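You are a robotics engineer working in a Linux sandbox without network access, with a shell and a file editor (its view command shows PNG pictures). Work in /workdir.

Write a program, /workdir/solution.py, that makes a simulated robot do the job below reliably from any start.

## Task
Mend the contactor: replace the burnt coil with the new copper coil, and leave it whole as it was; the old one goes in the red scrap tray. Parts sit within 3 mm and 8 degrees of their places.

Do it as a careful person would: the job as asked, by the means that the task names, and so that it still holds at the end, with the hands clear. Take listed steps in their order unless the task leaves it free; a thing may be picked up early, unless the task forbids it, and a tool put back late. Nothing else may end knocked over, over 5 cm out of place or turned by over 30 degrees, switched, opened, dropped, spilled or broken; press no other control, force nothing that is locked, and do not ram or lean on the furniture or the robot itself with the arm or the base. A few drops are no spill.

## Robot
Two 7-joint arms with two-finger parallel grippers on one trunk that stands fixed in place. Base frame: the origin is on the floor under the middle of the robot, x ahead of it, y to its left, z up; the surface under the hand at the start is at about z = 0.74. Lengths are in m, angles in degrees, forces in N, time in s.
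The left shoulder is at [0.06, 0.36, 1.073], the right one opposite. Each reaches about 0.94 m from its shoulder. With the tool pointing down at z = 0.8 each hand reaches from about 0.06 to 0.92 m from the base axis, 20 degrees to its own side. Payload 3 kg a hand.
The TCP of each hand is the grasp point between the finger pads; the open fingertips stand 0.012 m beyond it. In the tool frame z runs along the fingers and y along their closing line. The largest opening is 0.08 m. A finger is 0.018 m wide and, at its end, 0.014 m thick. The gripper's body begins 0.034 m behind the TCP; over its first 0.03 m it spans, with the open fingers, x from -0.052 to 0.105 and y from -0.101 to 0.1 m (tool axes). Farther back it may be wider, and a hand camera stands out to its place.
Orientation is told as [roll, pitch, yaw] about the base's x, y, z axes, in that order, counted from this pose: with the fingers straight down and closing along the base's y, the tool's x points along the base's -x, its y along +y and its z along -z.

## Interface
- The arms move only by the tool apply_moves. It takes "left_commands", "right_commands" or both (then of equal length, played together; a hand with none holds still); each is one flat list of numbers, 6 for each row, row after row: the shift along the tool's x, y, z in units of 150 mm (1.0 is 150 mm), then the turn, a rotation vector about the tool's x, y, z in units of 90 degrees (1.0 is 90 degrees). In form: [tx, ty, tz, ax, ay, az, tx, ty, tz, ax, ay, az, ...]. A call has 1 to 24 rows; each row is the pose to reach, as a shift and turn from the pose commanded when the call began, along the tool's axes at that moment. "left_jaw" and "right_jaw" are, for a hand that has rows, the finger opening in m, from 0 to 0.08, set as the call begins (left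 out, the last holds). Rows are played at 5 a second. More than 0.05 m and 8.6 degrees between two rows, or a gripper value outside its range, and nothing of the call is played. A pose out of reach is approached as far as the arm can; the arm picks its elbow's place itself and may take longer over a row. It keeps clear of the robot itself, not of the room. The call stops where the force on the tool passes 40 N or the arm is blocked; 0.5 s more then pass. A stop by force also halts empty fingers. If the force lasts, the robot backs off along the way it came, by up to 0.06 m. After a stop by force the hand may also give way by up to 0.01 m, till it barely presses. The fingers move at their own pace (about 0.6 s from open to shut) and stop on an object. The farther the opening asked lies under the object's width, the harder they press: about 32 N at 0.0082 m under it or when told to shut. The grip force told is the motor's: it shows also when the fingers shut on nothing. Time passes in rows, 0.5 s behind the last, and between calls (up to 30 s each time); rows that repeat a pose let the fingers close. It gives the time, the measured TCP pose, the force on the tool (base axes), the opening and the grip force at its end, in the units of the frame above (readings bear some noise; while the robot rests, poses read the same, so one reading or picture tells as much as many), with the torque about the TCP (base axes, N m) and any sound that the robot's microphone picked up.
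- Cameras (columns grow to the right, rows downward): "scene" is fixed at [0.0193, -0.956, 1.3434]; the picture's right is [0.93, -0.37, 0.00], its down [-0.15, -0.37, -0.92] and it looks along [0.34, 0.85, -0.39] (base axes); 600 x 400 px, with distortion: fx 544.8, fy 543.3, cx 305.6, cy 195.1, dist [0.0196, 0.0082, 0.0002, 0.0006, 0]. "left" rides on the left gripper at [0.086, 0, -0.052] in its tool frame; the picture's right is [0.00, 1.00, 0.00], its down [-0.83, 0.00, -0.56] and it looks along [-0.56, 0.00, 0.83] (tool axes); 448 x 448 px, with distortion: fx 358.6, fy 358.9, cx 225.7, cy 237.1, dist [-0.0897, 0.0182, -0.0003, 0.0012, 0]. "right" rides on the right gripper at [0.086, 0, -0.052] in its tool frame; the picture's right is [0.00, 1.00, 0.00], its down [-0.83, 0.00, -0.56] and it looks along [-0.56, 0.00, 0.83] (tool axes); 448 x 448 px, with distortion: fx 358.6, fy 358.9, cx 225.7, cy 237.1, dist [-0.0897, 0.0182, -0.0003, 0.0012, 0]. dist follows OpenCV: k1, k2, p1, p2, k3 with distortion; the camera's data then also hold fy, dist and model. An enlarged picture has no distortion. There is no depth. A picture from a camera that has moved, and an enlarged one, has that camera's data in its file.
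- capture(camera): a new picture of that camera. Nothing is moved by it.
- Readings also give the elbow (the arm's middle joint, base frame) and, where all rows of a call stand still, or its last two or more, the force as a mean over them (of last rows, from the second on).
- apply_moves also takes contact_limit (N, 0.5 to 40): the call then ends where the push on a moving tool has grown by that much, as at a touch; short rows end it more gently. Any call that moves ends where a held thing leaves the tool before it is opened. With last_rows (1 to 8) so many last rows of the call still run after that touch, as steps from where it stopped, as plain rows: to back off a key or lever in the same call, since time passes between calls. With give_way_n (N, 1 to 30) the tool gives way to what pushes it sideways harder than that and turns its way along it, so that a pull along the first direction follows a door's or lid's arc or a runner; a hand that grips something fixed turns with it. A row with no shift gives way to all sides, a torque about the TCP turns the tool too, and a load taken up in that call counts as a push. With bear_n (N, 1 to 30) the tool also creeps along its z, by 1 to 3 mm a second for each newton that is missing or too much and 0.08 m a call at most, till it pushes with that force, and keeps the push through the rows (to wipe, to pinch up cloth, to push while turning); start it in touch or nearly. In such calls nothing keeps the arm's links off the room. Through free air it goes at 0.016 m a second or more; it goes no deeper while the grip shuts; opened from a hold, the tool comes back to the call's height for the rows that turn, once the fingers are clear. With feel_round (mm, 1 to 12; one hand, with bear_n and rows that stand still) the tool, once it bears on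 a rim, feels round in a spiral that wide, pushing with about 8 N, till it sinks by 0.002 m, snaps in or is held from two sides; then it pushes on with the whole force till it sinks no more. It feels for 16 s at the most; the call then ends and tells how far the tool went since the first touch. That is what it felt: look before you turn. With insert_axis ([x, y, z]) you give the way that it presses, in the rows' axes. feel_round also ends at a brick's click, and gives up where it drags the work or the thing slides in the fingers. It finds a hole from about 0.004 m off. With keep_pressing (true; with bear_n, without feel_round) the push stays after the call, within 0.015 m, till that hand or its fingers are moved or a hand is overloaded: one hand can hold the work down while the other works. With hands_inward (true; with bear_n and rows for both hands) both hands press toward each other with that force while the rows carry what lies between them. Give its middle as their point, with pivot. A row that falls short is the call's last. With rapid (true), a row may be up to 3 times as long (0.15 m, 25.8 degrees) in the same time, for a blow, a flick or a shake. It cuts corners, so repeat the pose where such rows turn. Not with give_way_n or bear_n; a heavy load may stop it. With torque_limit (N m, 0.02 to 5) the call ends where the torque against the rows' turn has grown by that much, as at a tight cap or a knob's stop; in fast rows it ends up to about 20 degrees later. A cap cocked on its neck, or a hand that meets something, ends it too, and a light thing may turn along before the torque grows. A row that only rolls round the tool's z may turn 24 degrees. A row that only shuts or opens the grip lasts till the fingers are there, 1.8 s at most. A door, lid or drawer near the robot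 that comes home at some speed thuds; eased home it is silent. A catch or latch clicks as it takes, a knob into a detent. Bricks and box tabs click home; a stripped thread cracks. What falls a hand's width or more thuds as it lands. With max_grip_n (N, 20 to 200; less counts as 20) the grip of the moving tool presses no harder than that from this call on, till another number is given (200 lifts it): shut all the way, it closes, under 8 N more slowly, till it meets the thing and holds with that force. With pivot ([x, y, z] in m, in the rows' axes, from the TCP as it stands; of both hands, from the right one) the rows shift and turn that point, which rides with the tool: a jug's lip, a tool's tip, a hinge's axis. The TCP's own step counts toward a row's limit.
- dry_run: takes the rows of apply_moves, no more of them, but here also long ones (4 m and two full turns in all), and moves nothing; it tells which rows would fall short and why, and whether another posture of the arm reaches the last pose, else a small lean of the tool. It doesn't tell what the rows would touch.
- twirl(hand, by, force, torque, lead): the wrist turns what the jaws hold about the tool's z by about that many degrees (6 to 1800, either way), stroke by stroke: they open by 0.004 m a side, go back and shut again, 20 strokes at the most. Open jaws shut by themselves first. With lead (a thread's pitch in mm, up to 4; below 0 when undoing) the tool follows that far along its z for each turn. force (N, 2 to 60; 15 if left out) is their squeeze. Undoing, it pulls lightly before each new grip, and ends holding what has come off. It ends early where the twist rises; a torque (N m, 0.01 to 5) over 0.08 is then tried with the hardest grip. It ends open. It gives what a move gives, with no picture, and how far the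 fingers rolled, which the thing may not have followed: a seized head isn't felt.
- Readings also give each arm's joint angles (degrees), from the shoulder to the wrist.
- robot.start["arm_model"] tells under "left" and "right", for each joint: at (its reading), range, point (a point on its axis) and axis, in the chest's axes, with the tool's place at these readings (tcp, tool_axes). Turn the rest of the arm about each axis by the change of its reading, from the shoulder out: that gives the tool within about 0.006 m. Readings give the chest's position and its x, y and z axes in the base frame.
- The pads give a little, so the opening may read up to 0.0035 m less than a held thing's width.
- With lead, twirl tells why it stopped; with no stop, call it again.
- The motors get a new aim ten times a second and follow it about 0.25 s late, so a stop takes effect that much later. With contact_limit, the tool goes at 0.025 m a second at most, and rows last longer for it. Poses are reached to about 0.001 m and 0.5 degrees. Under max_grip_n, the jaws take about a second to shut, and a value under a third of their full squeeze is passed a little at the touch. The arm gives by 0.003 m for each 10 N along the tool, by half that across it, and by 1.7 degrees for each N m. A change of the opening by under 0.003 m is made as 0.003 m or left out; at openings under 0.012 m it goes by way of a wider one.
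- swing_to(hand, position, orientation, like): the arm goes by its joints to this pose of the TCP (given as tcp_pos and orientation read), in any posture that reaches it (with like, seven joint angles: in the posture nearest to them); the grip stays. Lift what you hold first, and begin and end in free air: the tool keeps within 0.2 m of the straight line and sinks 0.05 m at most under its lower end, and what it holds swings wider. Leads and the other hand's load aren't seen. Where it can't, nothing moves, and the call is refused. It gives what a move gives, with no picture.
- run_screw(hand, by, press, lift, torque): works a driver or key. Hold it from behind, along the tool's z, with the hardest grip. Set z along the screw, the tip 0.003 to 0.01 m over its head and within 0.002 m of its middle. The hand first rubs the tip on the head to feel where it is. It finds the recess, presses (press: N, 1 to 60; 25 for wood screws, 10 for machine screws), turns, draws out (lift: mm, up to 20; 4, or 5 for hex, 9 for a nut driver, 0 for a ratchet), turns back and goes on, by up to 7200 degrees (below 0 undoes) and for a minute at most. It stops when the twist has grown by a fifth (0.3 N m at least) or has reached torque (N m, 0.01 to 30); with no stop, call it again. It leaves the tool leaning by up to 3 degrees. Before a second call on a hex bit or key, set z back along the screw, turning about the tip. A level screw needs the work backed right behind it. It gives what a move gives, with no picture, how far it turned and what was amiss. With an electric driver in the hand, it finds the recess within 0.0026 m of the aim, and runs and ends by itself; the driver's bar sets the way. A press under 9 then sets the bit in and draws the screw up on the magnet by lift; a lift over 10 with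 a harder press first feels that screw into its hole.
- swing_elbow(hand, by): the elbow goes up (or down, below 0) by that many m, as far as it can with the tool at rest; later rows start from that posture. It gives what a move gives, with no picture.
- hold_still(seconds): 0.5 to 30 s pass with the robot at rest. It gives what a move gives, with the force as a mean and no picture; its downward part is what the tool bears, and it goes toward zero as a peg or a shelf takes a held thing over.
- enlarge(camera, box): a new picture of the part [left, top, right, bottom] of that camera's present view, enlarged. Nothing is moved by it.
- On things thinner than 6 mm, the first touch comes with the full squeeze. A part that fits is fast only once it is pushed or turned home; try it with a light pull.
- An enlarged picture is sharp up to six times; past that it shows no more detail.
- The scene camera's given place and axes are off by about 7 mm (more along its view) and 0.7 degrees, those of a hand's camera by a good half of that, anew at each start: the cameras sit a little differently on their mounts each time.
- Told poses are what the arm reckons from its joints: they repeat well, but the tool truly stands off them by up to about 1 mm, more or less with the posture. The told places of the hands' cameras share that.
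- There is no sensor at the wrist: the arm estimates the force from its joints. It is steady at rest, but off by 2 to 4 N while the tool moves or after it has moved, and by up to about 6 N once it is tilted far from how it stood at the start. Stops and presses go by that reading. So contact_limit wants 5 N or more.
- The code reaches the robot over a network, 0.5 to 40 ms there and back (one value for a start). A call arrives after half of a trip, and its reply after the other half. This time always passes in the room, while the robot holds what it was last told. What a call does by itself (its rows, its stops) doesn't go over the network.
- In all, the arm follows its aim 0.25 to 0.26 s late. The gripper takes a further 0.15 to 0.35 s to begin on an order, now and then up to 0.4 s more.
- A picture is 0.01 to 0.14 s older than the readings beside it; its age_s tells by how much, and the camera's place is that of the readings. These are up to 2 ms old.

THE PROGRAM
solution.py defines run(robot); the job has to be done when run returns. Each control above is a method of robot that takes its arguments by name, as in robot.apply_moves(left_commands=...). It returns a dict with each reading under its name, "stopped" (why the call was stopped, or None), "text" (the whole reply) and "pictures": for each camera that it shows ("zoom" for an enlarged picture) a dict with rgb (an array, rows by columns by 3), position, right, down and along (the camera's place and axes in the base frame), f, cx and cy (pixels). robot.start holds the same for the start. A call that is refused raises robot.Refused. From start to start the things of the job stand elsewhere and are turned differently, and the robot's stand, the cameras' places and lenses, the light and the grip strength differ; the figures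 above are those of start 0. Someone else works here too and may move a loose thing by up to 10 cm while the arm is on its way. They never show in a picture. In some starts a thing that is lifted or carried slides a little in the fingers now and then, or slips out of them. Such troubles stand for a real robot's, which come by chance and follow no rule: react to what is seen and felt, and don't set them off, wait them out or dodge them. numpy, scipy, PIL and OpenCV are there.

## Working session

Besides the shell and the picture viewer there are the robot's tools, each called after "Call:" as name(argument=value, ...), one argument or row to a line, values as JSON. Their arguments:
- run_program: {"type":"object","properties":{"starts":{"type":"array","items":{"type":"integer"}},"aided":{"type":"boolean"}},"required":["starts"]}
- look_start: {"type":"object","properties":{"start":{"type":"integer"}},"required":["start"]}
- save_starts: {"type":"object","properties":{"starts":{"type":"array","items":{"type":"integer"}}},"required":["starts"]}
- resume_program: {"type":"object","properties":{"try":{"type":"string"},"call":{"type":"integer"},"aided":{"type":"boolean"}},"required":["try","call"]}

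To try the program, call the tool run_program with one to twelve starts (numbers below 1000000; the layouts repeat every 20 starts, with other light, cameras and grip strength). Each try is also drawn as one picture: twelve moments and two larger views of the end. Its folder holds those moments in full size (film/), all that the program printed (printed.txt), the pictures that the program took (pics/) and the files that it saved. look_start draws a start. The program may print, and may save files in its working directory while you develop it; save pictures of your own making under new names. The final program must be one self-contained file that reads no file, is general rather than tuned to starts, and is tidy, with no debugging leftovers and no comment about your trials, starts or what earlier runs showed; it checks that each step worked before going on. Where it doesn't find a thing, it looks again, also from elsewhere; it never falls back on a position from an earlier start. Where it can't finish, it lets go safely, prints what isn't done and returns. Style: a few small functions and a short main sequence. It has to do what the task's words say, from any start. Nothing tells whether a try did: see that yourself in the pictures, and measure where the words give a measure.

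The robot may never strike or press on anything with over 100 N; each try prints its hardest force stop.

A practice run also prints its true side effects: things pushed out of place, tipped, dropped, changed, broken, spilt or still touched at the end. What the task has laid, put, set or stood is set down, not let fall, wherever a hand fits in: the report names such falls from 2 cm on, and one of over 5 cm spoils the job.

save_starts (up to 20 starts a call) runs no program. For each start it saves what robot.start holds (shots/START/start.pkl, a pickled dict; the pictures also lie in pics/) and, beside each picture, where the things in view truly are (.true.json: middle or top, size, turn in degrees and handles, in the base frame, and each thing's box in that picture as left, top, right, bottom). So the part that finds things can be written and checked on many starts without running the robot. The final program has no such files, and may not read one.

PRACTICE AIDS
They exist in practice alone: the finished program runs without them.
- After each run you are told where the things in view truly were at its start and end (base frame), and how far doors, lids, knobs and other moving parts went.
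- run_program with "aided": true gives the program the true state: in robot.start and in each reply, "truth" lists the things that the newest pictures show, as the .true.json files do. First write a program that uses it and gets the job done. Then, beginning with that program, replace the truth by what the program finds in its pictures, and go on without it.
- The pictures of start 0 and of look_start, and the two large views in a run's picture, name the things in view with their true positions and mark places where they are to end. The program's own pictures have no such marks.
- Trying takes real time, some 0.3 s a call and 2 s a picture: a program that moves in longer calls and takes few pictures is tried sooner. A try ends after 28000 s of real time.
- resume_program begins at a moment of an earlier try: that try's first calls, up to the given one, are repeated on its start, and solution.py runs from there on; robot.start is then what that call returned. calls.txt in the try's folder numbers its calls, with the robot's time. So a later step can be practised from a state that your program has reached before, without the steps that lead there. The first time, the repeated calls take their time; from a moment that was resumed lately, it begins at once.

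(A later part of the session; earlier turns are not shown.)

```bash
cd /workdir && cat build.sh && wc -l src/*.py && cat src/a_model.py src/b_see.py
```

```text
#!/bin/bash
cd /workdir; cat src/a_model.py src/b_see.py src/c_plan.py src/d_job.py > core.py
if [ "$1" = final ]; then cp core.py solution.py; else cat core.py src/z_dev.py $1 > solution.py; fi
python -c "import ast;ast.parse(open('solution.py').read())" && wc -l core.py
  207 src/a_model.py
  259 src/b_see.py
  212 src/c_plan.py
  618 src/d_job.py
   74 src/z_dev.py
 1370 total
"""Mend the contactor: take it apart, scrap the burnt coil, fit the new one and close it again.

The left arm does the work. Things are found by fitting the edges of small box models to the
hand camera's pictures, and every move is checked against a height map of the bench.
Poses are 4 x 4 matrices in the base frame; lengths are in m and angles in degrees.
"""
import collections
import functools
import itertools

import cv2
import numpy as np
from scipy import ndimage
from scipy.optimize import least_squares
from scipy.spatial.transform import Rotation

BENCH = 0.74
MM = 0.001
UP = np.array([0.0, 0.0, 1.0])
inv = np.linalg.inv
norm = np.linalg.norm


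class Mishap(Exception):
    """A step did not work; look again and go on."""


class Stuck(Exception):
    """The job cannot be finished."""


# ---------------------------------------------------------------- geometry

def frame(position=(0, 0, 0), turn=(0, 0, 0)):
    pose = np.eye(4)
    pose[:3, :3] = Rotation.from_rotvec(turn, degrees=True).as_matrix()
    pose[:3, 3] = position
    return pose


def moved(pose, shift=(0, 0, 0), turn=(0, 0, 0)):
    """The pose shifted, and turned about its own origin, along the base's axes."""
    result = frame(turn=turn) @ pose
    result[:3, 3] = pose[:3, 3] + shift
    return result


def carried(pose, points):
    """Points given in a pose's axes (or in those of a stack of poses), in the base frame."""
    return points @ pose[..., :3, :3].swapaxes(-1, -2) + pose[..., None, :3, 3]


def turn_between(a, b):
    return Rotation.from_matrix(b[..., :3, :3] @ a[..., :3, :3].swapaxes(-1, -2)).as_rotvec(degrees=True)


def tilt(pose):
    """How far a pose's z axis is from pointing up."""
    return np.degrees(np.arccos(pose[..., 2, 2].clip(-1, 1)))


def differ(a, b, shift, turn):
    return norm(a[:3, 3] - b[:3, 3]) > shift or norm(turn_between(a, b)) > turn


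def grid(*axes):
    return np.stack(np.meshgrid(*axes, indexing="ij"), -1).reshape(-1, len(axes))


def lattice(reach, step):
    """Points about the origin, out to the given reach along x, y and z."""
    return grid(*[np.arange(-round(r / step), round(r / step) + 1) * step for r in reach])


def spun(pose, angles, axis=UP):
    return [moved(pose, turn=axis * angle) for angle in angles]


def box(half_x, half_y, foot, top, x=0, y=0):
    """A box as its low and high corner, from sizes in mm."""
    return MM * np.array([[x - half_x, y - half_y, foot], [x + half_x, y + half_y, top]])


def corners(solid):
    return grid(*solid.T)


def skin(solid, step):
    """Points spread over the faces of a box."""
    points = grid(*[np.linspace(a, b, int((b - a) / step) + 2) for a, b in solid.T])
    return points[((points == solid[0]) | (points == solid[1])).any(1)]


def box_edges(solid):
    return [(a, b) for a, b in itertools.combinations(np.unique(corners(solid), axis=0), 2) if (a != b).sum() == 1]


def circle_edges(radius, z, x=0, y=0):
    angles = np.linspace(0, 2 * np.pi, int(2.5 * radius) + 4)
    points = MM * np.c_[x + radius * np.cos(angles), y + radius * np.sin(angles), np.full_like(angles, z)]
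    return list(zip(points, points[1:]))


def hidden(points, eye, solids, pose):
    """Which points the boxes at that pose hide from the eye."""
    start = carried(inv(pose), points)[:, None]
    ray = carried(inv(pose), eye[None]) - start + 1e-12
    a, b = (solids[:, 0] + 1e-4 - start) / ray, (solids[:, 1] - 1e-4 - start) / ray
    return (np.minimum(a, b).max(2).clip(0) < np.maximum(a, b).min(2).clip(None, 1)).any(1)


# ---------------------------------------------------------------- the things

GREEN, BLUE, RED, COPPER, GREY = range(5)
HALF_TURN = frame(turn=(0, 0, 180))


class Thing:
    """A rigid thing, drawn from its foot up with x along its length; its pose is that of its middle.

    solids: boxes that it fills. edges: lines that show on it. colours: the least share of it
    that shows in each of its colours. seat: height of its foot over the bench when fitted. grip: height of the TCP over its foot.
    rests: its own directions that can point down when it lies still.
    """

    def __init__(self, name, colours, solids, edges, seat=0, grip=0, squeeze=40, rests=(), wire=0):
        solids = np.array(solids)
        self.half = (solids[:, 1].max(0) - solids[:, 0].min(0)) / 2
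        middle = self.half * UP
        self.name, self.colours, self.squeeze, self.wire = name, colours, squeeze, wire * MM
        self.solids = solids - middle
        self.corners = np.vstack([corners(solid) for solid in self.solids])
        self.seat, self.grip = seat * MM + middle[2], grip * MM - middle[2]
        points, tangents = [], []
        for a, b in edges:
            count = max(1, round(norm(b - a) / 0.0025))
            points += [a + (b - a) * (i + 0.5) / count - middle for i in range(count)]
            tangents += [(b - a) / norm(b - a)] * count
        self.points, self.tangents = np.array(points), np.array(tangents)
        self.rests = [self.resting(down) for down in ((0, 0, -1), *rests)]
        self.radius = norm(self.half[:2])
        self.pose, self.sure, self.reversed = None, False, False

    def found_at(self, pose):
        """Of the poses in which it looks the same, takes one that lies as its rests do, and notes if that reverses it."""
        if self.wire and pose[2, 2] < 0:
            pose = pose @ frame(turn=(180, 0, 0))
        last = np.eye(4) if self.pose is None else self.pose
        likely, other = sorted([pose, pose @ HALF_TURN], key=lambda same: norm(turn_between(same, last)))
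        swap = np.rint(1.5 * likely[2, :2].sum()) > 0
        self.pose, self.sure, self.reversed = other if swap else likely, True, self.reversed != swap

    def resting(self, down):
        """Its pose over the origin when it lies with that direction down."""
        rest = frame(turn=Rotation.align_vectors([-UP], [down])[0].as_rotvec(degrees=True))
        return moved(rest, -UP * carried(rest, self.corners)[:, 2].min())


def outlines(*boxes):
    return [edge for solid in boxes for edge in box_edges(solid)]


def make_things():
    """The fixed base, the tray, the burnt coil, and the parts in the order in which they are fitted."""
    sides = (-1, 1)
    on_sides = [(0, 1, 0), (1, 0, 0)]
    plate = [box(57.4, 39.4, 0, 3), box(38.7, 27.7, 3, 12), box(34, 23, 12, 19), box(6, 8, 19, 34)]
    plate += [box(4, 8, 19, 34, x=24 * s) for s in sides]
    tray = [box(54, 64, 0, 4)] + [box(1, 64, 4, 29, x=53 * s) for s in sides]
    tray += [box(54, 1, 4, 29, y=63 * s) for s in sides]
    flanges = [box(17.9, 19.9, 0, 3), box(17.9, 19.9, 25, 28)]
    coil_edges = outlines(*flanges, box(6.5, 8.5, 0, 0), box(6.5, 8.5, 28, 28))
    coil_edges += [edge for a in sides for b in sides for edge in circle_edges(2, 28, 14 * a, 16 * b)]
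    coil = dict(solids=flanges + [box(16, 18, 3, 25)], edges=coil_edges, seat=19, grip=21, rests=on_sides + [UP])
    spring = [box(13, 4, 0, 14), box(4, 13, 0, 14), box(9.2, 9.2, 0, 14)]
    spring_edges = circle_edges(11.8, 12.9) + circle_edges(11.8, 1.1)
    core = [box(28, 8, 22, 34), box(6, 8, 0, 22)] + [box(4, 8, 0, 22, x=24 * s) for s in sides]
    carrier = [box(31.7, 14.9, 0, 16), box(5, 4, 16, 28)]
    carrier_marks = [box(3, 14, 17.2, 17.2, x=x) for x in (-24, -13, 13, 24)] + [box(28.5, 8.5, 0, 0)]
    hood = [box(37.7, 26.7, 0, 80)]
    hood_marks = [box(35, 6, 80.4, 80.4, y=19 * s) for s in sides] + [box(7.5, 6.5, 80, 80), box(34.7, 23.7, 0, 0)]
    hood_marks += [box(4.5, 0, 62.3, 72.5, x, 26.8 * s) for x in (-27, -9, 9, 27) for s in sides]
    return (
        Thing("base", {GREY: 0.5}, plate, outlines(*plate)),
        Thing("scrap tray", {RED: 0.3}, tray, outlines(box(54.3, 64.3, 1, 1), box(54, 64, 29, 29))),
        Thing("burnt coil", {GREY: 0.3}, **coil),
        [Thing("new coil", {COPPER: 0.02, GREY: 0.1}, **coil),
         Thing("spring", {GREY: 0.15}, spring, spring_edges, 47, 14, 20, on_sides[:1], wire=1),
         Thing("core", {GREY: 0.15}, core, outlines(*core), 39, 37, 40, on_sides + [UP]),
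         Thing("carrier", {BLUE: 0.25, COPPER: 0}, carrier, outlines(*carrier, *carrier_marks), 67, 14, 25,
               on_sides + [(0, 0.68, 0.73), (0.41, 0, 0.91)]),
         Thing("hood", {GREY: 0.6}, hood, outlines(*hood, *hood_marks), 12, 63, 40, on_sides + [UP])])


def closed_contactor(base, hood):
    """The base and the hood as one thing."""
    solids = [*(base.solids[:2] + base.half * UP), *(hood.solids + hood.seat * UP)]
    marks = [box(35, 6, 92.4, 92.4, y=19 * s) for s in (-1, 1)] + [box(7.5, 6.5, 92, 92)]
    return Thing("contactor", {GREY: 0.6, BLUE: 0.002}, solids, outlines(*solids, *marks))


def fingers(gap):
    """The two fingers as boxes in the tool's axes."""
    half = gap / 2 / MM
    return np.array([solid for s in (-1, 1) for solid in (box(9, 7, -7, 12, y=s * (half + 7)),
                                                          box(11, 13, -36, -7, y=s * (half + 14)))])


# ---------------------------------------------------------------- seeing

# How far a fit may stray: mm along, and degrees about, three axes.
STAYED = (1.5, 1.5, 0.4, 0.2, 0.4, 3)
RESTING = (9, 9, 0.2, 0.1, 0.1, 9)
SLID = (1.5, 1, 1, 0.2, 0.4, 0.5)
GRIPPED = (3, 1, 3, 0.2, 3, 0.5)
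FREE = (9, 9, 9, 15, 15, 15)

# Turns some 20 degrees apart, for a part that lies askew; half a turn about its z is the same.
TUMBLES = [frame(turn=UP * yaw) @ frame(turn=(lean, 0, 0)) @ frame(turn=UP * spin) for lean in range(0, 181, 18)
           for yaw in np.linspace(0, 360, 1 + int(19 * np.sin(np.radians(lean))), endpoint=False) for spin in range(0, 180, 18)]

Match = collections.namedtuple("Match", "coloured support share pose")


def placed(things):
    return [(thing.solids, thing.pose) for thing in things]


class View:
    """One picture of the hand camera, with its colours sorted and its edges brought out."""

    def __init__(self, picture, mount, riders):
        self.mount = mount      # the camera's error on its mount, shared by all views
        self.riders = riders    # the fingers and what they hold: pairs of boxes and their pose
        self.told = frame(picture["position"])
        self.told[:3, :3] = np.c_[picture["right"], picture["down"], picture["along"]]
        self.f, self.centre = picture["f"], np.array([picture["cx"], picture["cy"]])
        self.rgb = picture["rgb"].astype(np.float32) + 4
        self.size = np.array(self.rgb.shape[1::-1])
        soft = cv2.GaussianBlur(np.sqrt(self.rgb), (0, 0), 0.8)
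        self.slope = (cv2.Sobel(soft, -1, 1, 0) + 1j * cv2.Sobel(soft, -1, 0, 1)) / 8
        self.faint = max(0.15, 2.5 * np.median(norm(self.slope, axis=2)))
        self.lines = (self.slope ** 2).sum(2)
        self.power = (abs(self.slope) ** 2).sum(2)
        self.tint = np.log(cv2.GaussianBlur(self.rgb, (0, 0), 1.2))
        self.tint = self.tint[..., [0, 2]] - self.tint[..., 1:2]

    def sort_colours(self, bench_tint):
        red, blue = np.moveaxis(self.tint - bench_tint, 2, 0)
        kinds = [np.hypot(red, blue) < 0.1, (blue > 0.3) & (red < 0.1), (red > 0.5) & (blue < -0.2), red > 0.7]
        self.colour = np.select(kinds, [GREEN, BLUE, COPPER, RED], GREY)

    @property
    def camera(self):
        return self.told @ self.mount

    def project(self, points):
        seen = carried(inv(self.camera), points)
        return seen[..., :2] / seen[..., 2:].clip(0.01) * self.f + self.centre

    def on_level(self, pixel, z):
        """Where a pixel's ray meets that height."""
        camera = self.camera
        ray = camera[:3, :3] @ np.r_[(pixel - self.centre) / self.f, 1]
        return camera[:3, 3] + ray * (z - camera[2, 3]) / ray[2]

    def at(self, image, pixels):
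        """An image's values at these pixels; zero outside it."""
        column, row = np.moveaxis(np.rint(pixels).clip(-1, self.size).astype(int) + 1, -1, 0)
        return np.pad(image, 1)[row, column]

    def edges(self, thing, pose, others=()):
        """The points of a thing's edges that show: their places, pixels, normals and weights.

        A normal is a complex number, one pixel long, or longer where the edge is very near.
        """
        points, tangents = carried(pose, thing.points), thing.tangents @ pose[:3, :3].T
        eye, weights = self.camera[:3, 3], 1
        if thing.wire:
            points, tangents, weights = self.wire_edges(thing, pose, points, tangents)
        pixels = self.project(points)
        along = (self.project(points + tangents * 1e-4) - pixels) @ [1, 1j] + 1e-12
        weights = weights * norm(np.cross(tangents, points - eye), axis=1) / norm(points - eye, axis=1)
        shown = (weights > 0.3) & ((pixels > 3) & (pixels < self.size - 4)).all(1)
        for solids, place in [(thing.solids, pose)] * (not thing.wire) + self.in_front(thing) + placed(others):
            shown &= ~hidden(points, eye, solids, place)
        coarseness = (0.4 * MM * self.f / norm(points - eye, axis=1)).clip(1)
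        return points[shown], pixels[shown], (1j * along / abs(along) * coarseness)[shown], weights[shown]

    def wire_edges(self, thing, pose, points, tangents):
        """Both sides of a spring's end turns. Its outline counts in full, the rest of the nearer turn by half."""
        eye = self.camera[:3, 3]
        aside = np.cross(tangents, points - eye)
        aside *= thing.wire / norm(aside, axis=1)[:, None]
        points = np.vstack([points + aside, points - aside])
        weights = 0.5 * np.tile(thing.points[:, 2] * (pose[:3, 2] @ (eye - pose[:3, 3])) > 0, 2)
        weights[cv2.convexHull(np.float32(self.project(points)), returnPoints=False)] = 1
        return points, np.vstack([tangents] * 2), weights

    def in_front(self, thing):
        return [rider for rider in self.riders if rider[0] is not thing.solids]

    def cover(self, placed, margin=0):
        """The pixels that boxes cover, from pairs of boxes and their pose."""
        mask = np.zeros(self.rgb.shape[:2], np.uint8)
        for solids, pose in placed:
            for solid in solids:
                outline = self.project(carried(pose, corners(solid))).clip(-5000, 5000)
                cv2.fillConvexPoly(mask, cv2.convexHull(np.rint(outline).astype(np.int32)), 1)
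        return cv2.dilate(mask, np.ones((2 * margin + 1,) * 2, np.uint8)) > 0

    def unclaimed(self, others):
        """1 where no edge of the other things runs, else 0."""
        mask = np.ones(self.rgb.shape[:2], np.uint8)
        for other in others:
            points, pixels, normals, _ = self.edges(other, other.pose, [o for o in others if o is not other])
            reach = 0.0013 * self.f / norm(points - self.camera[:3, 3], axis=1) / abs(normals)
            for pixel, half in zip(pixels, np.c_[-normals.imag, normals.real] * reach[:, None]):
                cv2.line(mask, *[tuple(np.rint(pixel + s * half).astype(int).tolist()) for s in (-1, 1)], 0, 3)
        return mask

    def nearest_edges(self, pixels, normals, reach):
        """How far along each normal the nearest clear edge lies, and how clear it is (0 to 1)."""
        offsets = np.arange(-reach - 0.5, reach + 0.75, 0.5)
        places = (pixels @ [1, 1j])[:, None] + normals[:, None] * offsets
        lines, power = (ndimage.map_coordinates(a, [places.imag, places.real], order=1, mode="nearest")
                        for a in (self.lines, self.power))
        across = (lines * (normals.conj() / normals)[:, None]).real
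        clear = across.clip(0) / (power + self.faint ** 2)
        peak = (across[:, 1:-1] > across[:, :-2]) & (across[:, 1:-1] >= across[:, 2:])
        liking = peak * clear[:, 1:-1] * across[:, 1:-1].clip(0) ** 0.2 * np.exp(-(offsets[1:-1] / reach) ** 2)
        rows, best = np.arange(len(pixels)), liking.argmax(1) + 1
        left, middle, right = (across[rows, best + k] for k in (-1, 0, 1))
        fine = 0.25 * (right - left) / (2 * middle - left - right).clip(1e-9)
        return offsets[best] + fine.clip(-0.25, 0.25), clear[rows, best] * peak[rows, best - 1]


def search(thing, views, shapes, places, others, count):
    """The few best poses among those made of every shape (a pose about the origin) at every place."""
    middle = places.mean(0)
    scores = np.zeros((len(shapes), len(places)))
    for view in views:
        free = view.unclaimed(others)
        blur = max(1.3, 0.6 * MM * view.f / norm(middle - view.camera[:3, 3]))
        lines, power = (ndimage.gaussian_filter(image * free, blur) for image in (view.lines, view.power))
        shifts = (2 * np.rint((view.project(places) - view.project(middle[None])) / 2)).astype(int).clip(-300, 300)
        field = np.pad(lines / (power + view.faint ** 2), 300).astype(np.complex64)
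        shifts, spread = np.unique(shifts @ [1, field.shape[1]], return_inverse=True)
        for k, shape in enumerate(shapes):
            _, pixels, normals, weights = view.edges(thing, moved(shape, middle))
            cells = np.rint(pixels + 300).astype(int) @ [1, field.shape[1]]
            match = (weights * normals.conj() / normals).astype(np.complex64) @ field.take(cells[:, None] + shifts)
            scores[k] += match.real[spread] - 0.2 * weights.sum()
    found = []
    for k in np.argsort(-scores.max(1)):
        pose = moved(shapes[k], places[scores[k].argmax()])
        if all(differ(pose, other, 0.005, 12) for other in found):
            found.append(pose)
        if len(found) == count:
            break
    return found


def refine(thing, views, guess, slack, others, axes=np.eye(3)):
    """Fits the edges; slack is how far the pose may stray along (mm) and about (degrees) each of the axes."""
    slack = np.r_[np.multiply(slack[:3], MM), np.radians(slack[3:])]
    change = np.zeros(6)
    pose = guess
    for reach in (6, 5, 4, 3, 2.5, 2):
        slopes, misses, trust = [], [], []
        for view in views:
            points, pixels, normals, weights = view.edges(thing, pose, others)
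            miss, clear = view.nearest_edges(pixels, normals, reach)
            push = np.stack([((view.project(points + 1e-4 * a) - pixels) @ [1, 1j] / normals).real / 1e-4 for a in axes.T], 1)
            slopes.append(np.c_[push, np.cross((points - pose[:3, 3]) @ axes, push)] * slack)
            misses.append(miss)
            trust.append(clear * weights)
        slopes, misses, trust = np.vstack(slopes), np.concatenate(misses), np.concatenate(trust)
        step = np.zeros(6)
        for _ in range(4):
            weighted = slopes.T * trust / (1 + ((misses - slopes @ step) / (reach / 3)) ** 2) / 2
            step = np.linalg.solve(weighted @ slopes + np.eye(6), weighted @ misses - change)
        change += step
        pose = moved(guess, axes @ (change * slack)[:3], axes @ np.degrees(change * slack)[3:])
    return pose


def rate(thing, views, pose, others):
    """Whether a thing's colours show at a pose, how much edge speaks for it, and what share of its edges."""
    support, weight, colours = 0, 1e-9, np.zeros(5)
    for view in views:
        _, pixels, normals, weights = view.edges(thing, pose, others)
        miss, clear = view.nearest_edges(pixels, normals, 2.5)
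        weights = weights * view.at(view.unclaimed(others), pixels)
        support += weights @ (clear * np.exp(-(miss / 1.8) ** 2))
        weight += weights.sum()
        shape = view.cover([(thing.solids, pose)]) & ~view.cover(view.in_front(thing))
        colours += np.bincount(view.colour[shape], minlength=5)
    coloured = all(colours[kind] >= least * colours.sum() for kind, least in thing.colours.items())
    return Match(coloured, support - 0.3 * weight, support / max(weight, 15), pose)


def best(matches):
    return max(matches, key=lambda match: match[:2])


def fit(thing, views, guesses, slack, others, axes=np.eye(3)):
    """The best match that any of the guesses leads to."""
    return best([rate(thing, views, refine(thing, views, guess, slack, others, axes), others) for guess in guesses])


def follow(thing, view, others, reach, spin, slack, axes=np.eye(3)):
    """The best match near a thing's last pose. Unless another is clearly better, it has stayed as it was."""
    stayed = fit(thing, [view], [thing.pose], np.minimum(slack, STAYED), others, axes)
    shapes = spun(moved(thing.pose, -thing.pose[:3, 3]), range(-12, 13, 3), spin)
    guesses = search(thing, [view], shapes, thing.pose[:3, 3] + lattice(reach, MM) @ axes.T, others, 3)
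    shifted = fit(thing, [view], guesses, slack, others, axes)
    margin = 0.06 + 0.025 * norm((shifted.pose - thing.pose)[:3, 3]) / MM
    better = shifted.support > stayed.support + margin * abs(stayed.support) and shifted.share > stayed.share
    return shifted if better else stayed


def slid_down(thing, view, axes, farthest):
    """Where a held thing is, if it has done no more than slide down between the fingers."""
    down = -MM * axes @ (axes[2] * (1, 0, 1))
    matches = {way: fit(thing, [view], [moved(thing.pose, way * down)], SLID, [], axes)
               for way in range(0, int(farthest / MM), 2)}
    way = max(matches, key=lambda way: matches[way].support * (0.96 - 0.006 * way if way else 1))
    return matches[way].pose if way else thing.pose


def seen(match, least=0.5):
    return match.coloured and match.share > least


def blobs(thing, view, others, count):
    """Where patches of a thing's size and colours lie that nothing known accounts for."""
    known = view.cover(placed(others), 2)
    blind = view.cover(view.riders, 8)
    own = np.isin(view.colour, list(thing.colours)) & ~known & ~blind
    width = thing.half.mean() * view.f / (view.camera[2, 3] - BENCH)
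    standing_out = ndimage.gaussian_filter(np.float32(own), 0.6 * width) - ndimage.gaussian_filter(np.float32(own | blind), 1.3 * width)
    rows, columns = np.nonzero((standing_out == ndimage.maximum_filter(standing_out, int(2 * width))) & (standing_out > 0.05))
    best = np.argsort(-standing_out[rows, columns])[:count]
    return [view.on_level(np.array([columns[k], rows[k]]), BENCH + thing.half[2]) for k in best]


def solve_mount(whole, looks):
    """The camera's error on its mount and the contactor's pose, from its corners' pixels in several views."""
    slack = np.array([5 * MM] * 3 + [0.4] * 3 + [1, 1, 90])

    def unpack(x):
        x = x * slack
        return frame(x[:3], x[3:6]), moved(whole.pose, (x[6], x[7], 0), UP * x[8])

    def misses(x):
        mount, pose = unpack(x)
        errors = [x]
        for view, look in looks.items():
            seen = carried(inv(view.told @ mount) @ pose, whole.corners)
            error = (seen[:, :2] - (look - view.centre) / view.f * seen[:, 2:]) / MM
            errors += [error.mean(0) / 0.5, (error - error.mean(0)).ravel() / 0.2 / len(error) ** 0.5]
        return np.concatenate(errors)

    return unpack(least_squares(misses, np.zeros(9), loss="soft_l1", f_scale=3).x)
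```

```bash
cd /workdir && cat src/c_plan.py
```

```text
# ---------------------------------------------------------------- planning

DOWN = frame(turn=(0, 180, 0))      # the tool with its fingers straight down
HAND = np.vstack([skin(solid, 0.012) for solid in (
    box(21, 102, -50, -34), box(32, 102, -105, -50), box(10, 102, -115, -60, x=-42), box(55, 55, -230, -105),
    box(45, 85, -150, -110, x=45))] + [
    MM * np.array([[x, y, z] for x, z in ((98, -50), (105, -68), (87, -52), (76, -58), (62, -72), (46, -82))
                   for y in (-13, 0, 13)])])

Grip = collections.namedtuple("Grip", "number tool width cost fits")


class Reach:
    """The arm's joints, to tell which poses it reaches with room to spare."""

    def __init__(self, start):
        model = start["arm_model"]["left"]
        chest, tool = frame(start["chest position"]), frame(model["tcp"])
        chest[:3, :3], tool[:3, :3] = np.transpose(start["chest axes"]), np.transpose(model["tool_axes"])
        self.points, self.axes = carried(chest, np.array(model["point"])), model["axis"] @ chest[:3, :3].T
        self.tool, self.at = chest @ tool, np.radians(model["at"])
        self.low, self.high = np.transpose(model["range"]) + [[15, 10, 15, 32, 15, 6, 14], [-15, -10, -15, -14, -15, -10, -14]]
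        self.shoulder = self.points[0, :2]

    def bearing(self, pose):
        x, y = pose[:2, 3] - self.shoulder
        return np.degrees(np.arctan2(y, x))

    def wrist(self, pose):
        """Where the wrist is for a pose, seen from above and counted from the shoulder."""
        return (pose[:3, 3] - 0.2 * pose[:3, 2])[:2] - self.shoulder

    def twist(self, pose):
        """How far the tool is turned about the vertical from the middle of the wrist's range."""
        return (np.degrees(np.arctan2(-pose[0, 1], pose[1, 1])) - self.bearing(pose) + 225) % 360 - 180

    def posture(self, pose):
        """The joint angles for a pose with the elbow up, or None if they come near their limits."""
        if not 0.3 < norm(self.wrist(pose)) < 0.8:
            return None
        angles = np.radians([-self.bearing(pose), 25, 0, 125, 0, 30, self.twist(pose) - 45])
        for _ in range(40):
            link, lines = np.eye(4), []
            for axis, point, angle in zip(self.axes, self.points, angles - self.at):
                lines.append((link[:3, :3] @ axis, link[:3, :3] @ point + link[:3, 3]))
                joint = np.eye(4)
                joint[:3, :3] = cv2.Rodrigues(axis * angle)[0]
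                joint[:3, 3] = point - joint[:3, :3] @ point
                link = link @ joint
            tool, (axes, points) = link @ self.tool, np.swapaxes(lines, 0, 1)
            miss = np.r_[pose[:3, 3] - tool[:3, 3], np.radians(turn_between(tool, pose)), -angles[2]]
            if norm(miss) < 0.001:
                angles = np.degrees(angles)
                return angles if ((self.low < angles) & (angles < self.high)).all() else None
            slopes = np.vstack([np.cross(axes, tool[:3, 3] - points).T, axes.T, np.eye(7)[2]])
            step = np.linalg.solve(slopes.T @ slopes + 1e-4 * np.eye(7), slopes.T @ miss)
            angles += step / max(1, abs(step).max() / 0.3)
        return None

    def works_at(self, pose):
        """Whether it reaches the pose and the one from which it comes down to it."""
        return self.posture(pose) is not None and self.posture(moved(pose, 0.06 * UP)) is not None

    def passes(self, start, goal):
        """Whether it reaches all along the way from one pose to the other."""
        return all(self.posture(moved(pose, 0.03 * UP)) is not None for pose in self.line(start, goal)[3::4])

    def line(self, start, goal):
        """Poses from one to the other that keep the wrist in easy reach and turn the way that the wrist can."""
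        headings = [self.twist(pose) + self.bearing(pose) - 45 for pose in (start, goal)]
        leans = [moved(pose, turn=-UP * heading) for pose, heading in zip((start, goal), headings)]
        shift, turn, lean = goal[:3, 3] - start[:3, 3], headings[1] - headings[0], turn_between(*leans)
        limits = [0.39, 0.7, norm(self.wrist(start)), norm(self.wrist(goal))]
        poses = []
        for part in np.linspace(0, 1, int(max(norm(shift) / 0.015, (abs(turn) + norm(lean)) / 6)) + 2):
            pose = moved(moved(leans[0], part * shift, part * lean), turn=UP * (headings[0] + part * turn))
            out = self.wrist(pose)
            pose[:2, 3] += out * (norm(out).clip(min(limits), max(limits)) / norm(out) - 1)
            poses.append(pose)
        return np.array(poses)


class Chart:
    """Where the bench is bare, cell by cell.

    Whatever else stands there, the leaflet above all, is a steep hill that rises from
    the foot that it turns to the middle of the work; its other sides are cliffs.
    """

    CELL, CORNER, SHAPE = 0.0025, np.array([-0.1, -0.7]), (480, 600)

    def __init__(self, views, things, middle):
        cells = grid(*[np.arange(n) for n in self.SHAPE]) * self.CELL + self.CORNER
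        bare = np.zeros(len(cells), bool)
        for view in views:
            bench = (view.colour == GREEN) | view.cover(placed(things), 6)
            bare |= view.at(bench, view.project(np.c_[cells, np.full(len(cells), BENCH)]))
        labels, _ = ndimage.label(ndimage.binary_closing(ndimage.binary_opening(bare.reshape(self.SHAPE)), iterations=2))
        bare = labels == np.bincount(labels[labels > 0]).argmax()
        outline = np.argwhere(bare)
        air = self.filled(np.vstack([outline, self.index(np.array([[0, -0.3], [0, 0.3]]))])) & ~self.filled(outline)
        flat = bare | ndimage.binary_dilation(air, iterations=3)
        outward = np.stack(np.gradient(ndimage.gaussian_filter(np.float32(flat), 4)), -1)
        inward = (middle - cells).reshape(*self.SHAPE, 2)
        facing = (outward * inward).sum(2) > 0.4 * norm(outward, axis=2) * norm(inward, axis=2)
        solid = ndimage.binary_fill_holes(flat)
        sides = solid & ~ndimage.binary_erosion(solid) & ~facing
        feet = flat & ~ndimage.binary_erosion(flat) & ~sides
        raised, rise = ~flat | (self.distance(sides) < 0.025), -2 * self.CELL * np.hypot(*np.mgrid[-1:2, -1:2])
        heights = np.where(feet, 0, 0.28)
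        for _ in range(56):
            heights = np.where(raised, ndimage.grey_erosion(heights, structure=rise), heights)
        self.room, self.hills = self.distance(~bare), BENCH + raised * heights

    def distance(self, cells):
        return ndimage.distance_transform_edt(~cells) * self.CELL

    def index(self, points):
        return np.rint((points[..., :2] - self.CORNER) / self.CELL).astype(np.int32).clip(0, np.subtract(self.SHAPE, 1))

    def at(self, image, points):
        return image[tuple(np.moveaxis(self.index(points), -1, 0))]

    def filled(self, cells):
        return cv2.fillConvexPoly(np.zeros(self.SHAPE, np.uint8), cv2.convexHull(np.int32(cells[:, ::-1])), 1) > 0


class Ground:
    """The heights of the bench and of the given things on it."""

    def __init__(self, chart, things):
        self.chart = chart
        heights = chart.hills.copy()
        for thing in things:
            points = carried(thing.pose, np.vstack([skin(solid, 0.002) for solid in thing.solids]))
            np.maximum.at(heights, tuple(chart.index(points).T), points[:, 2])
        self.heights = ndimage.grey_dilation(heights, footprint=ndimage.generate_binary_structure(2, 1))
        self.widened = ndimage.grey_dilation(heights, 7)

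    def headroom(self, tools, gap, load=None):
        """How far each of these tool poses could sink before the hand, or its load, comes too close."""
        tips = np.vstack([skin(solid, 0.005) for solid in fingers(gap)])
        rooms = []
        for points, heights in ((tips, self.heights), (HAND, self.widened), (load, self.widened)):
            if points is not None:
                points = carried(tools, points)
                rooms.append((points[..., 2] - self.chart.at(heights, points)).min(-1))
        return np.min(rooms, 0)

    def clears(self, tools, grip):
        return self.headroom(tools, opening(grip)) > 1.2 * MM


def opening(grip):
    return min(0.08, grip.width + 0.014)


@functools.cache
def grips(part):
    """Ways to hold a part, as the tool's pose in its axes, the plainest first.

    Only those that take it straight from above, across its short side, are used to fit it.
    """
    top = max(high[2] for low, high in part.solids if high[1] == part.half[1] or high[0] == part.half[0])
    half = np.r_[part.half[:2], (top + part.half[2]) / 2]
    heart, depth = UP * (top - half[2]), top - part.grip
    found = []
    ways = list(itertools.product((0, 180, 90, 270), range(-175, 181, 5), range(-2, 5)))
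    for yaw, lean, extra in ways + [(yaw, 0, 0) for yaw in range(0, 360, 30) if part.wire and yaw % 90]:
        axes = frame(turn=UP * yaw) @ DOWN @ frame(turn=(0, lean, 0))
        back = -axes[:3, 2]
        skin_at = (half / abs(back).clip(1e-9)).min()
        out = skin_at - depth + 3 * MM * extra
        if max(0, ((part.corners - heart) @ back).max() - 0.028) <= out <= skin_at + 5.1 * MM:
            cost = abs(lean) / 2 + 2 * abs(extra) + (8 if yaw % 180 and not part.wire else 0)
            found.append(Grip(len(found), moved(axes, heart + out * back), np.ptp(part.corners @ axes[:3, 1]), cost, cost == 0))
    return sorted(found, key=lambda grip: grip.cost)


def holds(body, shift):
    """Tool poses and gaps to slide a body of points: fingers on both its sides, or else shut and behind it."""
    middle, ahead = (body.min(0) + body.max(0)) / 2, shift / norm(shift)
    behind = middle - ahead * (((middle - body) @ ahead).max() + 0.02)
    turns = [frame(turn=UP * heading) @ DOWN @ frame(turn=(0, lean, 0)) for lean in (0, 20, -20, 40, -40) for heading in range(0, 360, 15)]
    for axes in sorted(turns, key=lambda axes: np.ptp(body @ axes[:3, 1])):
        width = np.ptp(body @ axes[:3, 1])
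        for aside in (0, 0.004, -0.004, 0.008, -0.008) * int(width < 0.074):
            yield moved(axes, middle + aside * axes[:3, 0]), min(0.08, width + 0.014)
    for axes in turns:
        yield moved(axes, behind), 0


def level(tool):
    """Whether the tool points down well enough to work on the bench."""
    return tool[2, 2] < -0.55 and abs(tool[2, 1]) < 0.6


@functools.cache
def stages(part):
    """The ways to lay a part on the bench, nearest to upright first.

    Each comes with the grips that can lay it so, and those of them that take it on toward being fitted.
    """
    found, onward = [], {grip.number for grip in grips(part) if grip.fits}
    for rest in part.rests:
        able = [grip for grip in grips(part) if level(rest @ grip.tool) and
                carried(rest @ grip.tool, np.vstack([HAND, *map(corners, fingers(opening(grip)))]))[:, 2].min() > 1.3 * MM]
        found.append((rest, able, [grip for grip in able if grip.number in onward]))
        onward |= {grip.number for grip in able}
    return found
```

```bash
cd /workdir && sed -n 1,330p src/d_job.py
```

```text
# ---------------------------------------------------------------- moving

class Arm:
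    """One arm: its last readings, and the pose that it is commanded to."""

    def __init__(self, robot, side):
        self.robot, self.side, self.heard = robot, side, ""
        self.read(robot.start)
        self.aim, self.doubt = self.pose, 1

    def read(self, reply):
        self.pose = frame(reply[self.side + "_tcp_pos"]) @ DOWN
        self.pose = moved(self.pose, turn=Rotation.from_euler("xyz", reply[self.side + "_orientation"], True).as_rotvec(True))
        self.gap, self.joints = reply[self.side + "_finger_gap"], reply[self.side + "_joint angles"]
        self.heard += str(reply.get("heard", ""))

    def play(self, poses, jaw=None, **options):
        """Moves through the poses. Tells why it did not get to the last one, or None if it did."""
        for first in range(0, len(poses), 24):
            batch = poses[first:first + 24]
            rows = [np.r_[(inv(self.aim) @ pose)[:3, 3] / 0.15, turn_between(self.aim, pose) @ self.aim[:3, :3] / 90] for pose in batch]
            orders = {self.side + "_commands": np.ravel(rows).tolist(), **options}
            if jaw is not None:
                orders[self.side + "_jaw"] = min(float(jaw), 0.08)
            reply = self.robot.apply_moves(**orders)
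            self.read(reply)
            if reply["stopped"] or "bear_n" in options or differ(self.pose, batch[-1], 0.004, 2.5):
                self.aim, self.doubt = self.pose, 1
                return reply["stopped"] or "the arm fell short"
            share = self.doubt / (1 + self.doubt)
            self.aim = moved(batch[-1], share * (self.pose - batch[-1])[:3, 3], share * turn_between(batch[-1], self.pose))
            self.doubt = share + 0.005
        return None

    def go(self, *goals, step=0.02, wait=0, **options):
        """Moves in straight lines from goal to goal, then waits for so many rows."""
        poses, start = [], self.aim
        for goal in goals:
            shift, turn = (goal - start)[:3, 3], turn_between(start, goal)
            count = int(max(norm(shift) / step, norm(turn) / 8)) + 1
            poses += [moved(start, shift * k / count, turn * k / count) for k in range(1, count + 1)]
            start = goal
        return self.play(poses + [start] * wait, **options)

    def keep_elbow_up(self):
        if abs(self.joints[2]) > 60:
            self.read(self.robot.swing_elbow(hand=self.side, by=0.3))
            self.aim, self.doubt = self.pose, 1


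# ---------------------------------------------------------------- the job

SURVEY = [(0.42, 0.3, 15), (0.42, 0.1, 0), (0.42, -0.05, -15)]      # x, y and heading of the first looks
FURTHER = [(0.45, 0.42, 35), (0.55, 0.15, 0), (0.4, -0.2, -35)]
NUDGES = [(0, 0), (0, 0.8), (0, -0.8), (0.8, 0), (-0.8, 0), (0.9, 0.9), (-0.9, -0.9), (-0.9, 0.9), (0.9, -0.9),
          (0, 1.7), (0, -1.7), (1.7, 0), (-1.7, 0)]                 # mm


class Job:
    def __init__(self, robot):
        self.robot, self.arm, self.reach = robot, Arm(robot, "left"), Reach(robot.start)
        self.base, self.tray, self.burnt, self.parts = make_things()
        self.hood = self.parts[-1]
        self.things = [self.base, self.tray, self.burnt, *self.parts]
        self.mount, self.tint, self.chart = np.eye(4), None, None
        self.held, self.grip = None, None
        self.snapped, self.tipped, self.misfits = True, False, 0
        self.failed_grips, self.failed_places = collections.Counter(), []

    def others(self, thing=None):
        return [t for t in self.things if t.pose is not None and t is not thing and t is not self.held]

    def room(self, points):
        """How far these points are from where the bare bench ends."""
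        return self.chart.at(self.chart.room, points)

    # ---- getting about

    def go(self, *goals, **options):
        stop = self.arm.go(*goals, **options)
        self.check_grip()
        if stop:
            raise Mishap(stop)

    def check_grip(self):
        if self.held:
            self.held.pose = self.arm.pose @ inv(self.grip.tool)
            if abs(self.arm.gap - self.grip.width) > 0.005:
                lost, self.held = self.held, None
                self.doubt_near(lost)
                raise Mishap(f"the {lost.name} is not in the fingers")

    def doubt_near(self, part):
        for thing in self.others(self.base):
            if norm((thing.pose - part.pose)[:2, 3]) < 0.06 + thing.radius:
                thing.sure = False

    def slack(self):
        """How far the held part may slide down and yet stay in the fingers, and a little more."""
        body = carried(inv(self.grip.tool), self.held.corners)
        return np.clip(0.016 - body[abs(body[:, 1]) > 0.4 * self.grip.width, 2].min(), 0.014, 0.034)

    def lifted(self, tools):
        """How high these tool poses have to be for the hand to pass over everything, even if its load slides down."""
        load = None
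        if self.held:
            load = carried(inv(self.grip.tool), np.vstack([skin(solid, 0.006) for solid in self.held.solids]))
        room = Ground(self.chart, self.others()).headroom(tools, self.arm.gap, load)
        return tools[..., 2, 3] - room + (self.slack() if self.held else 0.025)

    def travel(self, goal, **options):
        """Goes to the goal, or as near over it as is clear. A load is kept low, the empty hand high."""
        self.arm.keep_elbow_up()
        path = self.reach.line(self.arm.aim, goal)
        floor = min(path[0, 2, 3], path[-1, 2, 3])
        if not self.held and norm((goal - path[0])[:2, 3]) > 0.03:
            floor = max(floor, BENCH + 0.12)
        heights, apart = self.lifted(path).clip(floor), abs(np.arange(len(path)) - np.arange(len(path))[:, None])
        path[:, 2, 3] = (heights - 0.018 * (apart - 1).clip(0)).max(1)
        end = moved(goal, UP * max(0, self.lifted(goal) - goal[2, 3]))
        if path[0, 2, 3] > self.arm.aim[2, 3] + 0.003:
            self.go(path[0], step=0.012 if self.held else 0.03)
        self.go(*(path if self.held else path[::2]), path[-1], end, step=0.025 if self.held else 0.045, wait=1, **options)

    # ---- looking

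    def look(self):
        riders = [(fingers(self.arm.gap), self.arm.pose)] + placed([self.held] if self.held else [])
        picture = self.robot.enlarge(camera="left", box=[0, 0, 448, 448])["pictures"]["zoom"]
        view = View(picture, self.mount, riders)
        if self.tint is None:
            tints = view.tint[(view.tint[..., 0] < -0.08) & (view.tint[..., 1] < -0.05)]
            self.tint = np.median(tints, 0)
        view.sort_colours(self.tint)
        return view

    def survey(self, stations):
        views = []
        for x, y, heading in stations:
            station = moved(moved(DOWN, (x, y, 1.15), (0, 12, 0)), turn=UP * heading)
            if self.chart:
                self.travel(station)
            else:
                self.go(moved(self.arm.aim, UP * (1.15 - self.arm.aim[2, 3])), station, step=0.045, wait=1)
            views.append(self.look())
        return views

    def look_at(self, point, headings, distance):
        """Pictures of a point, taken with about these headings and from at least that far, as far as the arm can."""
        ground, views = Ground(self.chart, self.others()), []
        for heading in headings:
            for far, turn in itertools.product((1, 1.3, 1.7, 2.2), (0, -20, 20, -45, 45, -90, 90)):
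                back = far * distance * np.array([0.56, 0, -0.83]) - (0.086, 0, -0.052)
                tool = moved(DOWN, point, UP * (heading + turn)) @ frame(back)
                if ground.headroom(tool, 0.08) > 0.025 and self.reach.posture(tool) is not None:
                    self.travel(tool, jaw=None if self.held else 0.08)
                    views.append(self.look())
                    break
        return views or self.survey([(0.42, point[1], 0)])

    def heading(self):
        return np.degrees(np.arctan2(-self.arm.aim[0, 1], self.arm.aim[1, 1]))

    def lying_at(self, thing, views, point, rests, slack=RESTING):
        """The best match for a thing that lies on the bench near a point."""
        shapes = [shape for rest in rests for shape in spun(rest, range(0, 180 if abs(rest[2, 2]) > 0.99 else 360, 6))]
        places = np.r_[point[:2], BENCH] + lattice((0.026, 0.026, 0), 0.002)
        others = self.others(thing)
        return fit(thing, views, search(thing, views, shapes, places, others, 2 + 2 * len(rests)), slack, others)

    def sightings(self, thing, views, rests):
        """Where a thing may lie, by pictures from afar, the likeliest first."""
        points = [(view, point) for view in views for point in blobs(thing, view, self.others(thing), 3)]
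        matches = [self.lying_at(thing, [view], point, rests, (9, 9, 4, 0.1, 0.1, 9)) for view, point in points]
        if thing.pose is not None:
            matches = [match for match in matches if self.room(match.pose[:3, 3])]
        elif self.chart:
            highest = BENCH + 0.02 + 2 * thing.radius
            matches = [match for match in matches if self.chart.at(self.chart.hills, match.pose[:3, 3]) < highest]
        return sorted(matches, key=lambda match: (not seen(match), -match.support))

    def inspect(self, thing, point):
        """The best match for a thing near a point, from two close pictures, whichever way it lies."""
        middle = self.reach.bearing(frame(point)) - 45
        turn = -70 if (self.heading() - middle + 180) % 360 > 180 else 70
        views = self.look_at(point, (self.heading(), self.heading() + turn), 0.12 + 1.8 * thing.radius)
        others = self.others(thing)
        match = self.lying_at(thing, views, point, thing.rests)
        for guess in () if thing.pose is None else (thing.pose, self.seat(thing)):
            if norm(guess[:2, 3] - point[:2]) < 0.05:
                match = best([match, fit(thing, views, [guess], RESTING, others)])
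        free = min([norm(point[:2] - t.pose[:2, 3]) - t.radius for t in others] + [self.room(point) if thing.pose is not None else 1])
        if thing is self.tray or free > thing.radius + 0.02:
            return match
        askew = [fit(thing, views, [match.pose], FREE, others)]
        if not (askew[0].coloured and askew[0].share > 0.68):
            places = np.r_[point[:2], BENCH + 0.05] + lattice((0.036, 0.036, 0.048), 0.003)
            askew += [fit(thing, views, [guess], FREE, others) for guess in search(thing, views, TUMBLES, places, others, 20)]
        needed = match.support + 0.12 * abs(match.support) if match.coloured else 0
        return best([match] + [other for other in askew if other.support > needed and self.propped(thing, other.pose)])

    def propped(self, thing, pose):
        """Whether a thing can lie so: not sunk into the bench, and touching something else."""
        points = carried(pose, np.vstack([skin(solid, 0.004) for solid in thing.solids]))
        gaps = [self.room(points).min()]
        for solids, place in placed(self.others(thing)):
            inside = carried(inv(place), points)[:, None]
            gaps.append(norm(np.maximum(solids[:, 0] - inside, inside - solids[:, 1]).clip(0), axis=2).min())
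        return min(gaps) < 0.004 and points[:, 2].min() > BENCH - 0.003

    def find(self, thing, views=()):
        """Finds a thing: where it was last, then round about, then anywhere on the bench."""
        last, tried, close = thing.pose, [], []
        looks = [lambda: views or self.look_at(np.r_[last[:2, 3], BENCH], [self.heading()], 0.33),
                 lambda: self.survey(SURVEY), lambda: self.survey(FURTHER)]
        for look, least in zip(looks, (0.5, 0.46, 0.42)):
            wide = look()
            matches = self.sightings(thing, wide, thing.rests)
            stayed = [] if last is None else [fit(thing, wide, [last], STAYED, self.others(thing))]
            points = [match.pose[:3, 3] for match in stayed + matches if seen(match)][:3]
            if last is not None:
                points += [last[:3, 3], np.r_[self.base.pose[:2, 3], BENCH + 0.04]]
            for point in points + [match.pose[:3, 3] for match in matches[:2]]:
                if all(norm(point[:2] - other[:2]) > 0.02 for other in tried):
                    tried.append(point)
                    close.append(self.inspect(thing, point))
                good = [match for match in close if seen(match, least) and (last is None or self.room(match.pose[:3, 3]))]
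                if good:
                    return thing.found_at(best(good).pose)
        raise Stuck(f"the {thing.name} is nowhere to be seen")

    def track(self, thing, view):
        """Brings a thing's pose up to date from a picture; a mishap if it is no longer about there."""
        others = self.others(thing)
        if len(view.edges(thing, thing.pose, others)[0]) < 5:
            return
        match = follow(thing, view, others, (0.008, 0.008, 0), UP * (not thing.wire), RESTING)
        if match.share < 0.42:
            thing.sure = False
            raise Mishap(f"the {thing.name} is not where it was")
        thing.pose, thing.sure = match.pose, True

    def get_bearings(self):
        """Charts the bench, finds the things, and learns how the camera sits by looking at the contactor from all round."""
        whole = closed_contactor(self.base, self.hood)
        views, matches = [], []
        for stations in (SURVEY, FURTHER):
            if not any(seen(match, 0.6) for match in matches):
                views += self.survey(stations)
                matches = self.sightings(whole, views, whole.rests)
        if not any(seen(match, 0.6) for match in matches):
            raise Stuck("the contactor is nowhere to be seen")
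        whole.pose = moved(matches[0].pose, UP * (BENCH + whole.half[2] - matches[0].pose[2, 3]))
        self.put_together(whole)
        self.chart = Chart(views, self.others(), whole.pose[:2, 3])
        looks = {}
        middle = self.reach.bearing(whole.pose) - 45
        for source in views + [middle + turn for turn in (120, 40, -120, -40)]:
            view = source if source in views else self.look_at(whole.pose[:3, 3], [source], 0.2)[0]
            shapes = spun(moved(whole.pose, -whole.pose[:3, 3]), (-3, 0, 3))
            guesses = search(whole, [view], shapes, whole.pose[:3, 3] + lattice((0.024, 0.024, 0.012), 0.0015), [], 2)
            match = fit(whole, [view], [whole.pose, *guesses], (9, 9, 9, 1, 1, 3), [])
            if match.share > 0.6:
                looks[view] = view.project(carried(match.pose, whole.corners))
                self.mount[:], whole.pose = solve_mount(whole, looks)
        if sum(view not in views for view in looks) < 3:
            raise Stuck("the contactor could not be measured")
        self.put_together(whole)
        for thing in (self.tray, self.parts[0]):
            self.find(thing, views)
        self.chart = Chart(views, self.others(), whole.pose[:2, 3])

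    def put_together(self, whole):
        self.base.pose = moved(whole.pose, UP * (self.base.half[2] - whole.half[2]))
        for part in (self.burnt, *self.parts[1:]):
            part.pose, part.sure = self.seat(part), True

    # ---- where things are to go

    def seat(self, part):
        return moved(self.base.pose, UP * (part.seat - self.base.half[2]), UP * 180 * part.reversed)

    def guided_seat(self, part):
        """A part's seat, allowing for the play of the part that guides it."""
        coil, _, core, carrier, _ = self.parts
        guide = {core: coil, carrier: core}.get(part)
        if guide is None or not self.seated(guide):
            return self.seat(part)
        return moved(self.seat(part), 0.6 * (guide.pose - self.seat(guide))[:3, 3] * (1, 1, 0))

    def seated(self, part):
        seat, limit = self.seat(part), 0.0016 if part.wire else 0.002
        if part.wire:
            return norm((part.pose - seat)[:3, 3]) < limit and abs(part.pose[2, 2]) > 0.995
        return not (differ(part.pose, seat, limit, 4) and differ(part.pose, seat @ HALF_TURN, limit, 4))

    def on_base(self, part):
        """Whether a part sits in the contactor or lies on it."""
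        x, y, _ = (inv(self.base.pose) @ part.pose)[:3, 3]
        return abs(x) < 0.05 and abs(y) < 0.04

    def against_base(self, part):
        outline = carried(inv(self.base.pose) @ part.pose, part.corners)[:, :2]
        return (abs(outline) < self.base.half[:2] + 0.003).all(1).any()

    def stack(self, parts):
        """Those of the parts that are on the base, from the bottom up."""
        return sorted(filter(self.on_base, parts), key=lambda p: p.pose[2, 3] + (0.04 if p is self.hood else 0))

    def scrapped(self):
        inside = abs(carried(inv(self.tray.pose) @ self.burnt.pose, self.burnt.corners)[:, :2]) < self.tray.half[:2]
        return self.held is not self.burnt and inside.all() and self.burnt.pose[2, 3] < BENCH + 0.03

    def tray_places(self):
        """Places for the burnt coil on the tray's floor, the middle first, with the side down that is down now."""
        down = -self.burnt.pose[2, :3]
        rest = self.burnt.resting(np.sign(down) * (abs(down) == abs(down).max()))
        spots = carried(self.tray.pose, lattice((0.02, 0.03, 0), 0.01) + UP * (0.004 - self.tray.half[2]))
        turns = turn_between(rest, self.burnt.pose)[2] + np.array([0, 30, -30, 60, -60, 90, -90, 180])
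        return [moved(rest, spot, UP * turn)
                for spot in sorted(spots, key=lambda spot: norm(spot - self.tray.pose[:3, 3])) for turn in turns]

    def bench_places(self, part, rest, shunned):
        """Places to lay a part: well clear of the other things and the bench's edges, in easy reach, and near."""
        spots = np.r_[self.base.pose[:2, 3], BENCH] + lattice((0.3, 0.39, 0), 0.015)
        out = norm(spots[:, :2] - self.reach.shoulder, axis=1)
        rooms = [np.ones(len(spots)), (self.room(spots) - part.radius) / 0.06, (out - 0.32) / 0.08, (0.76 - out) / 0.1]
        for other in self.others(part):
            wanted = 0.22 if other is shunned else 0.09 if self.hood in (part, other) else 0.045
```

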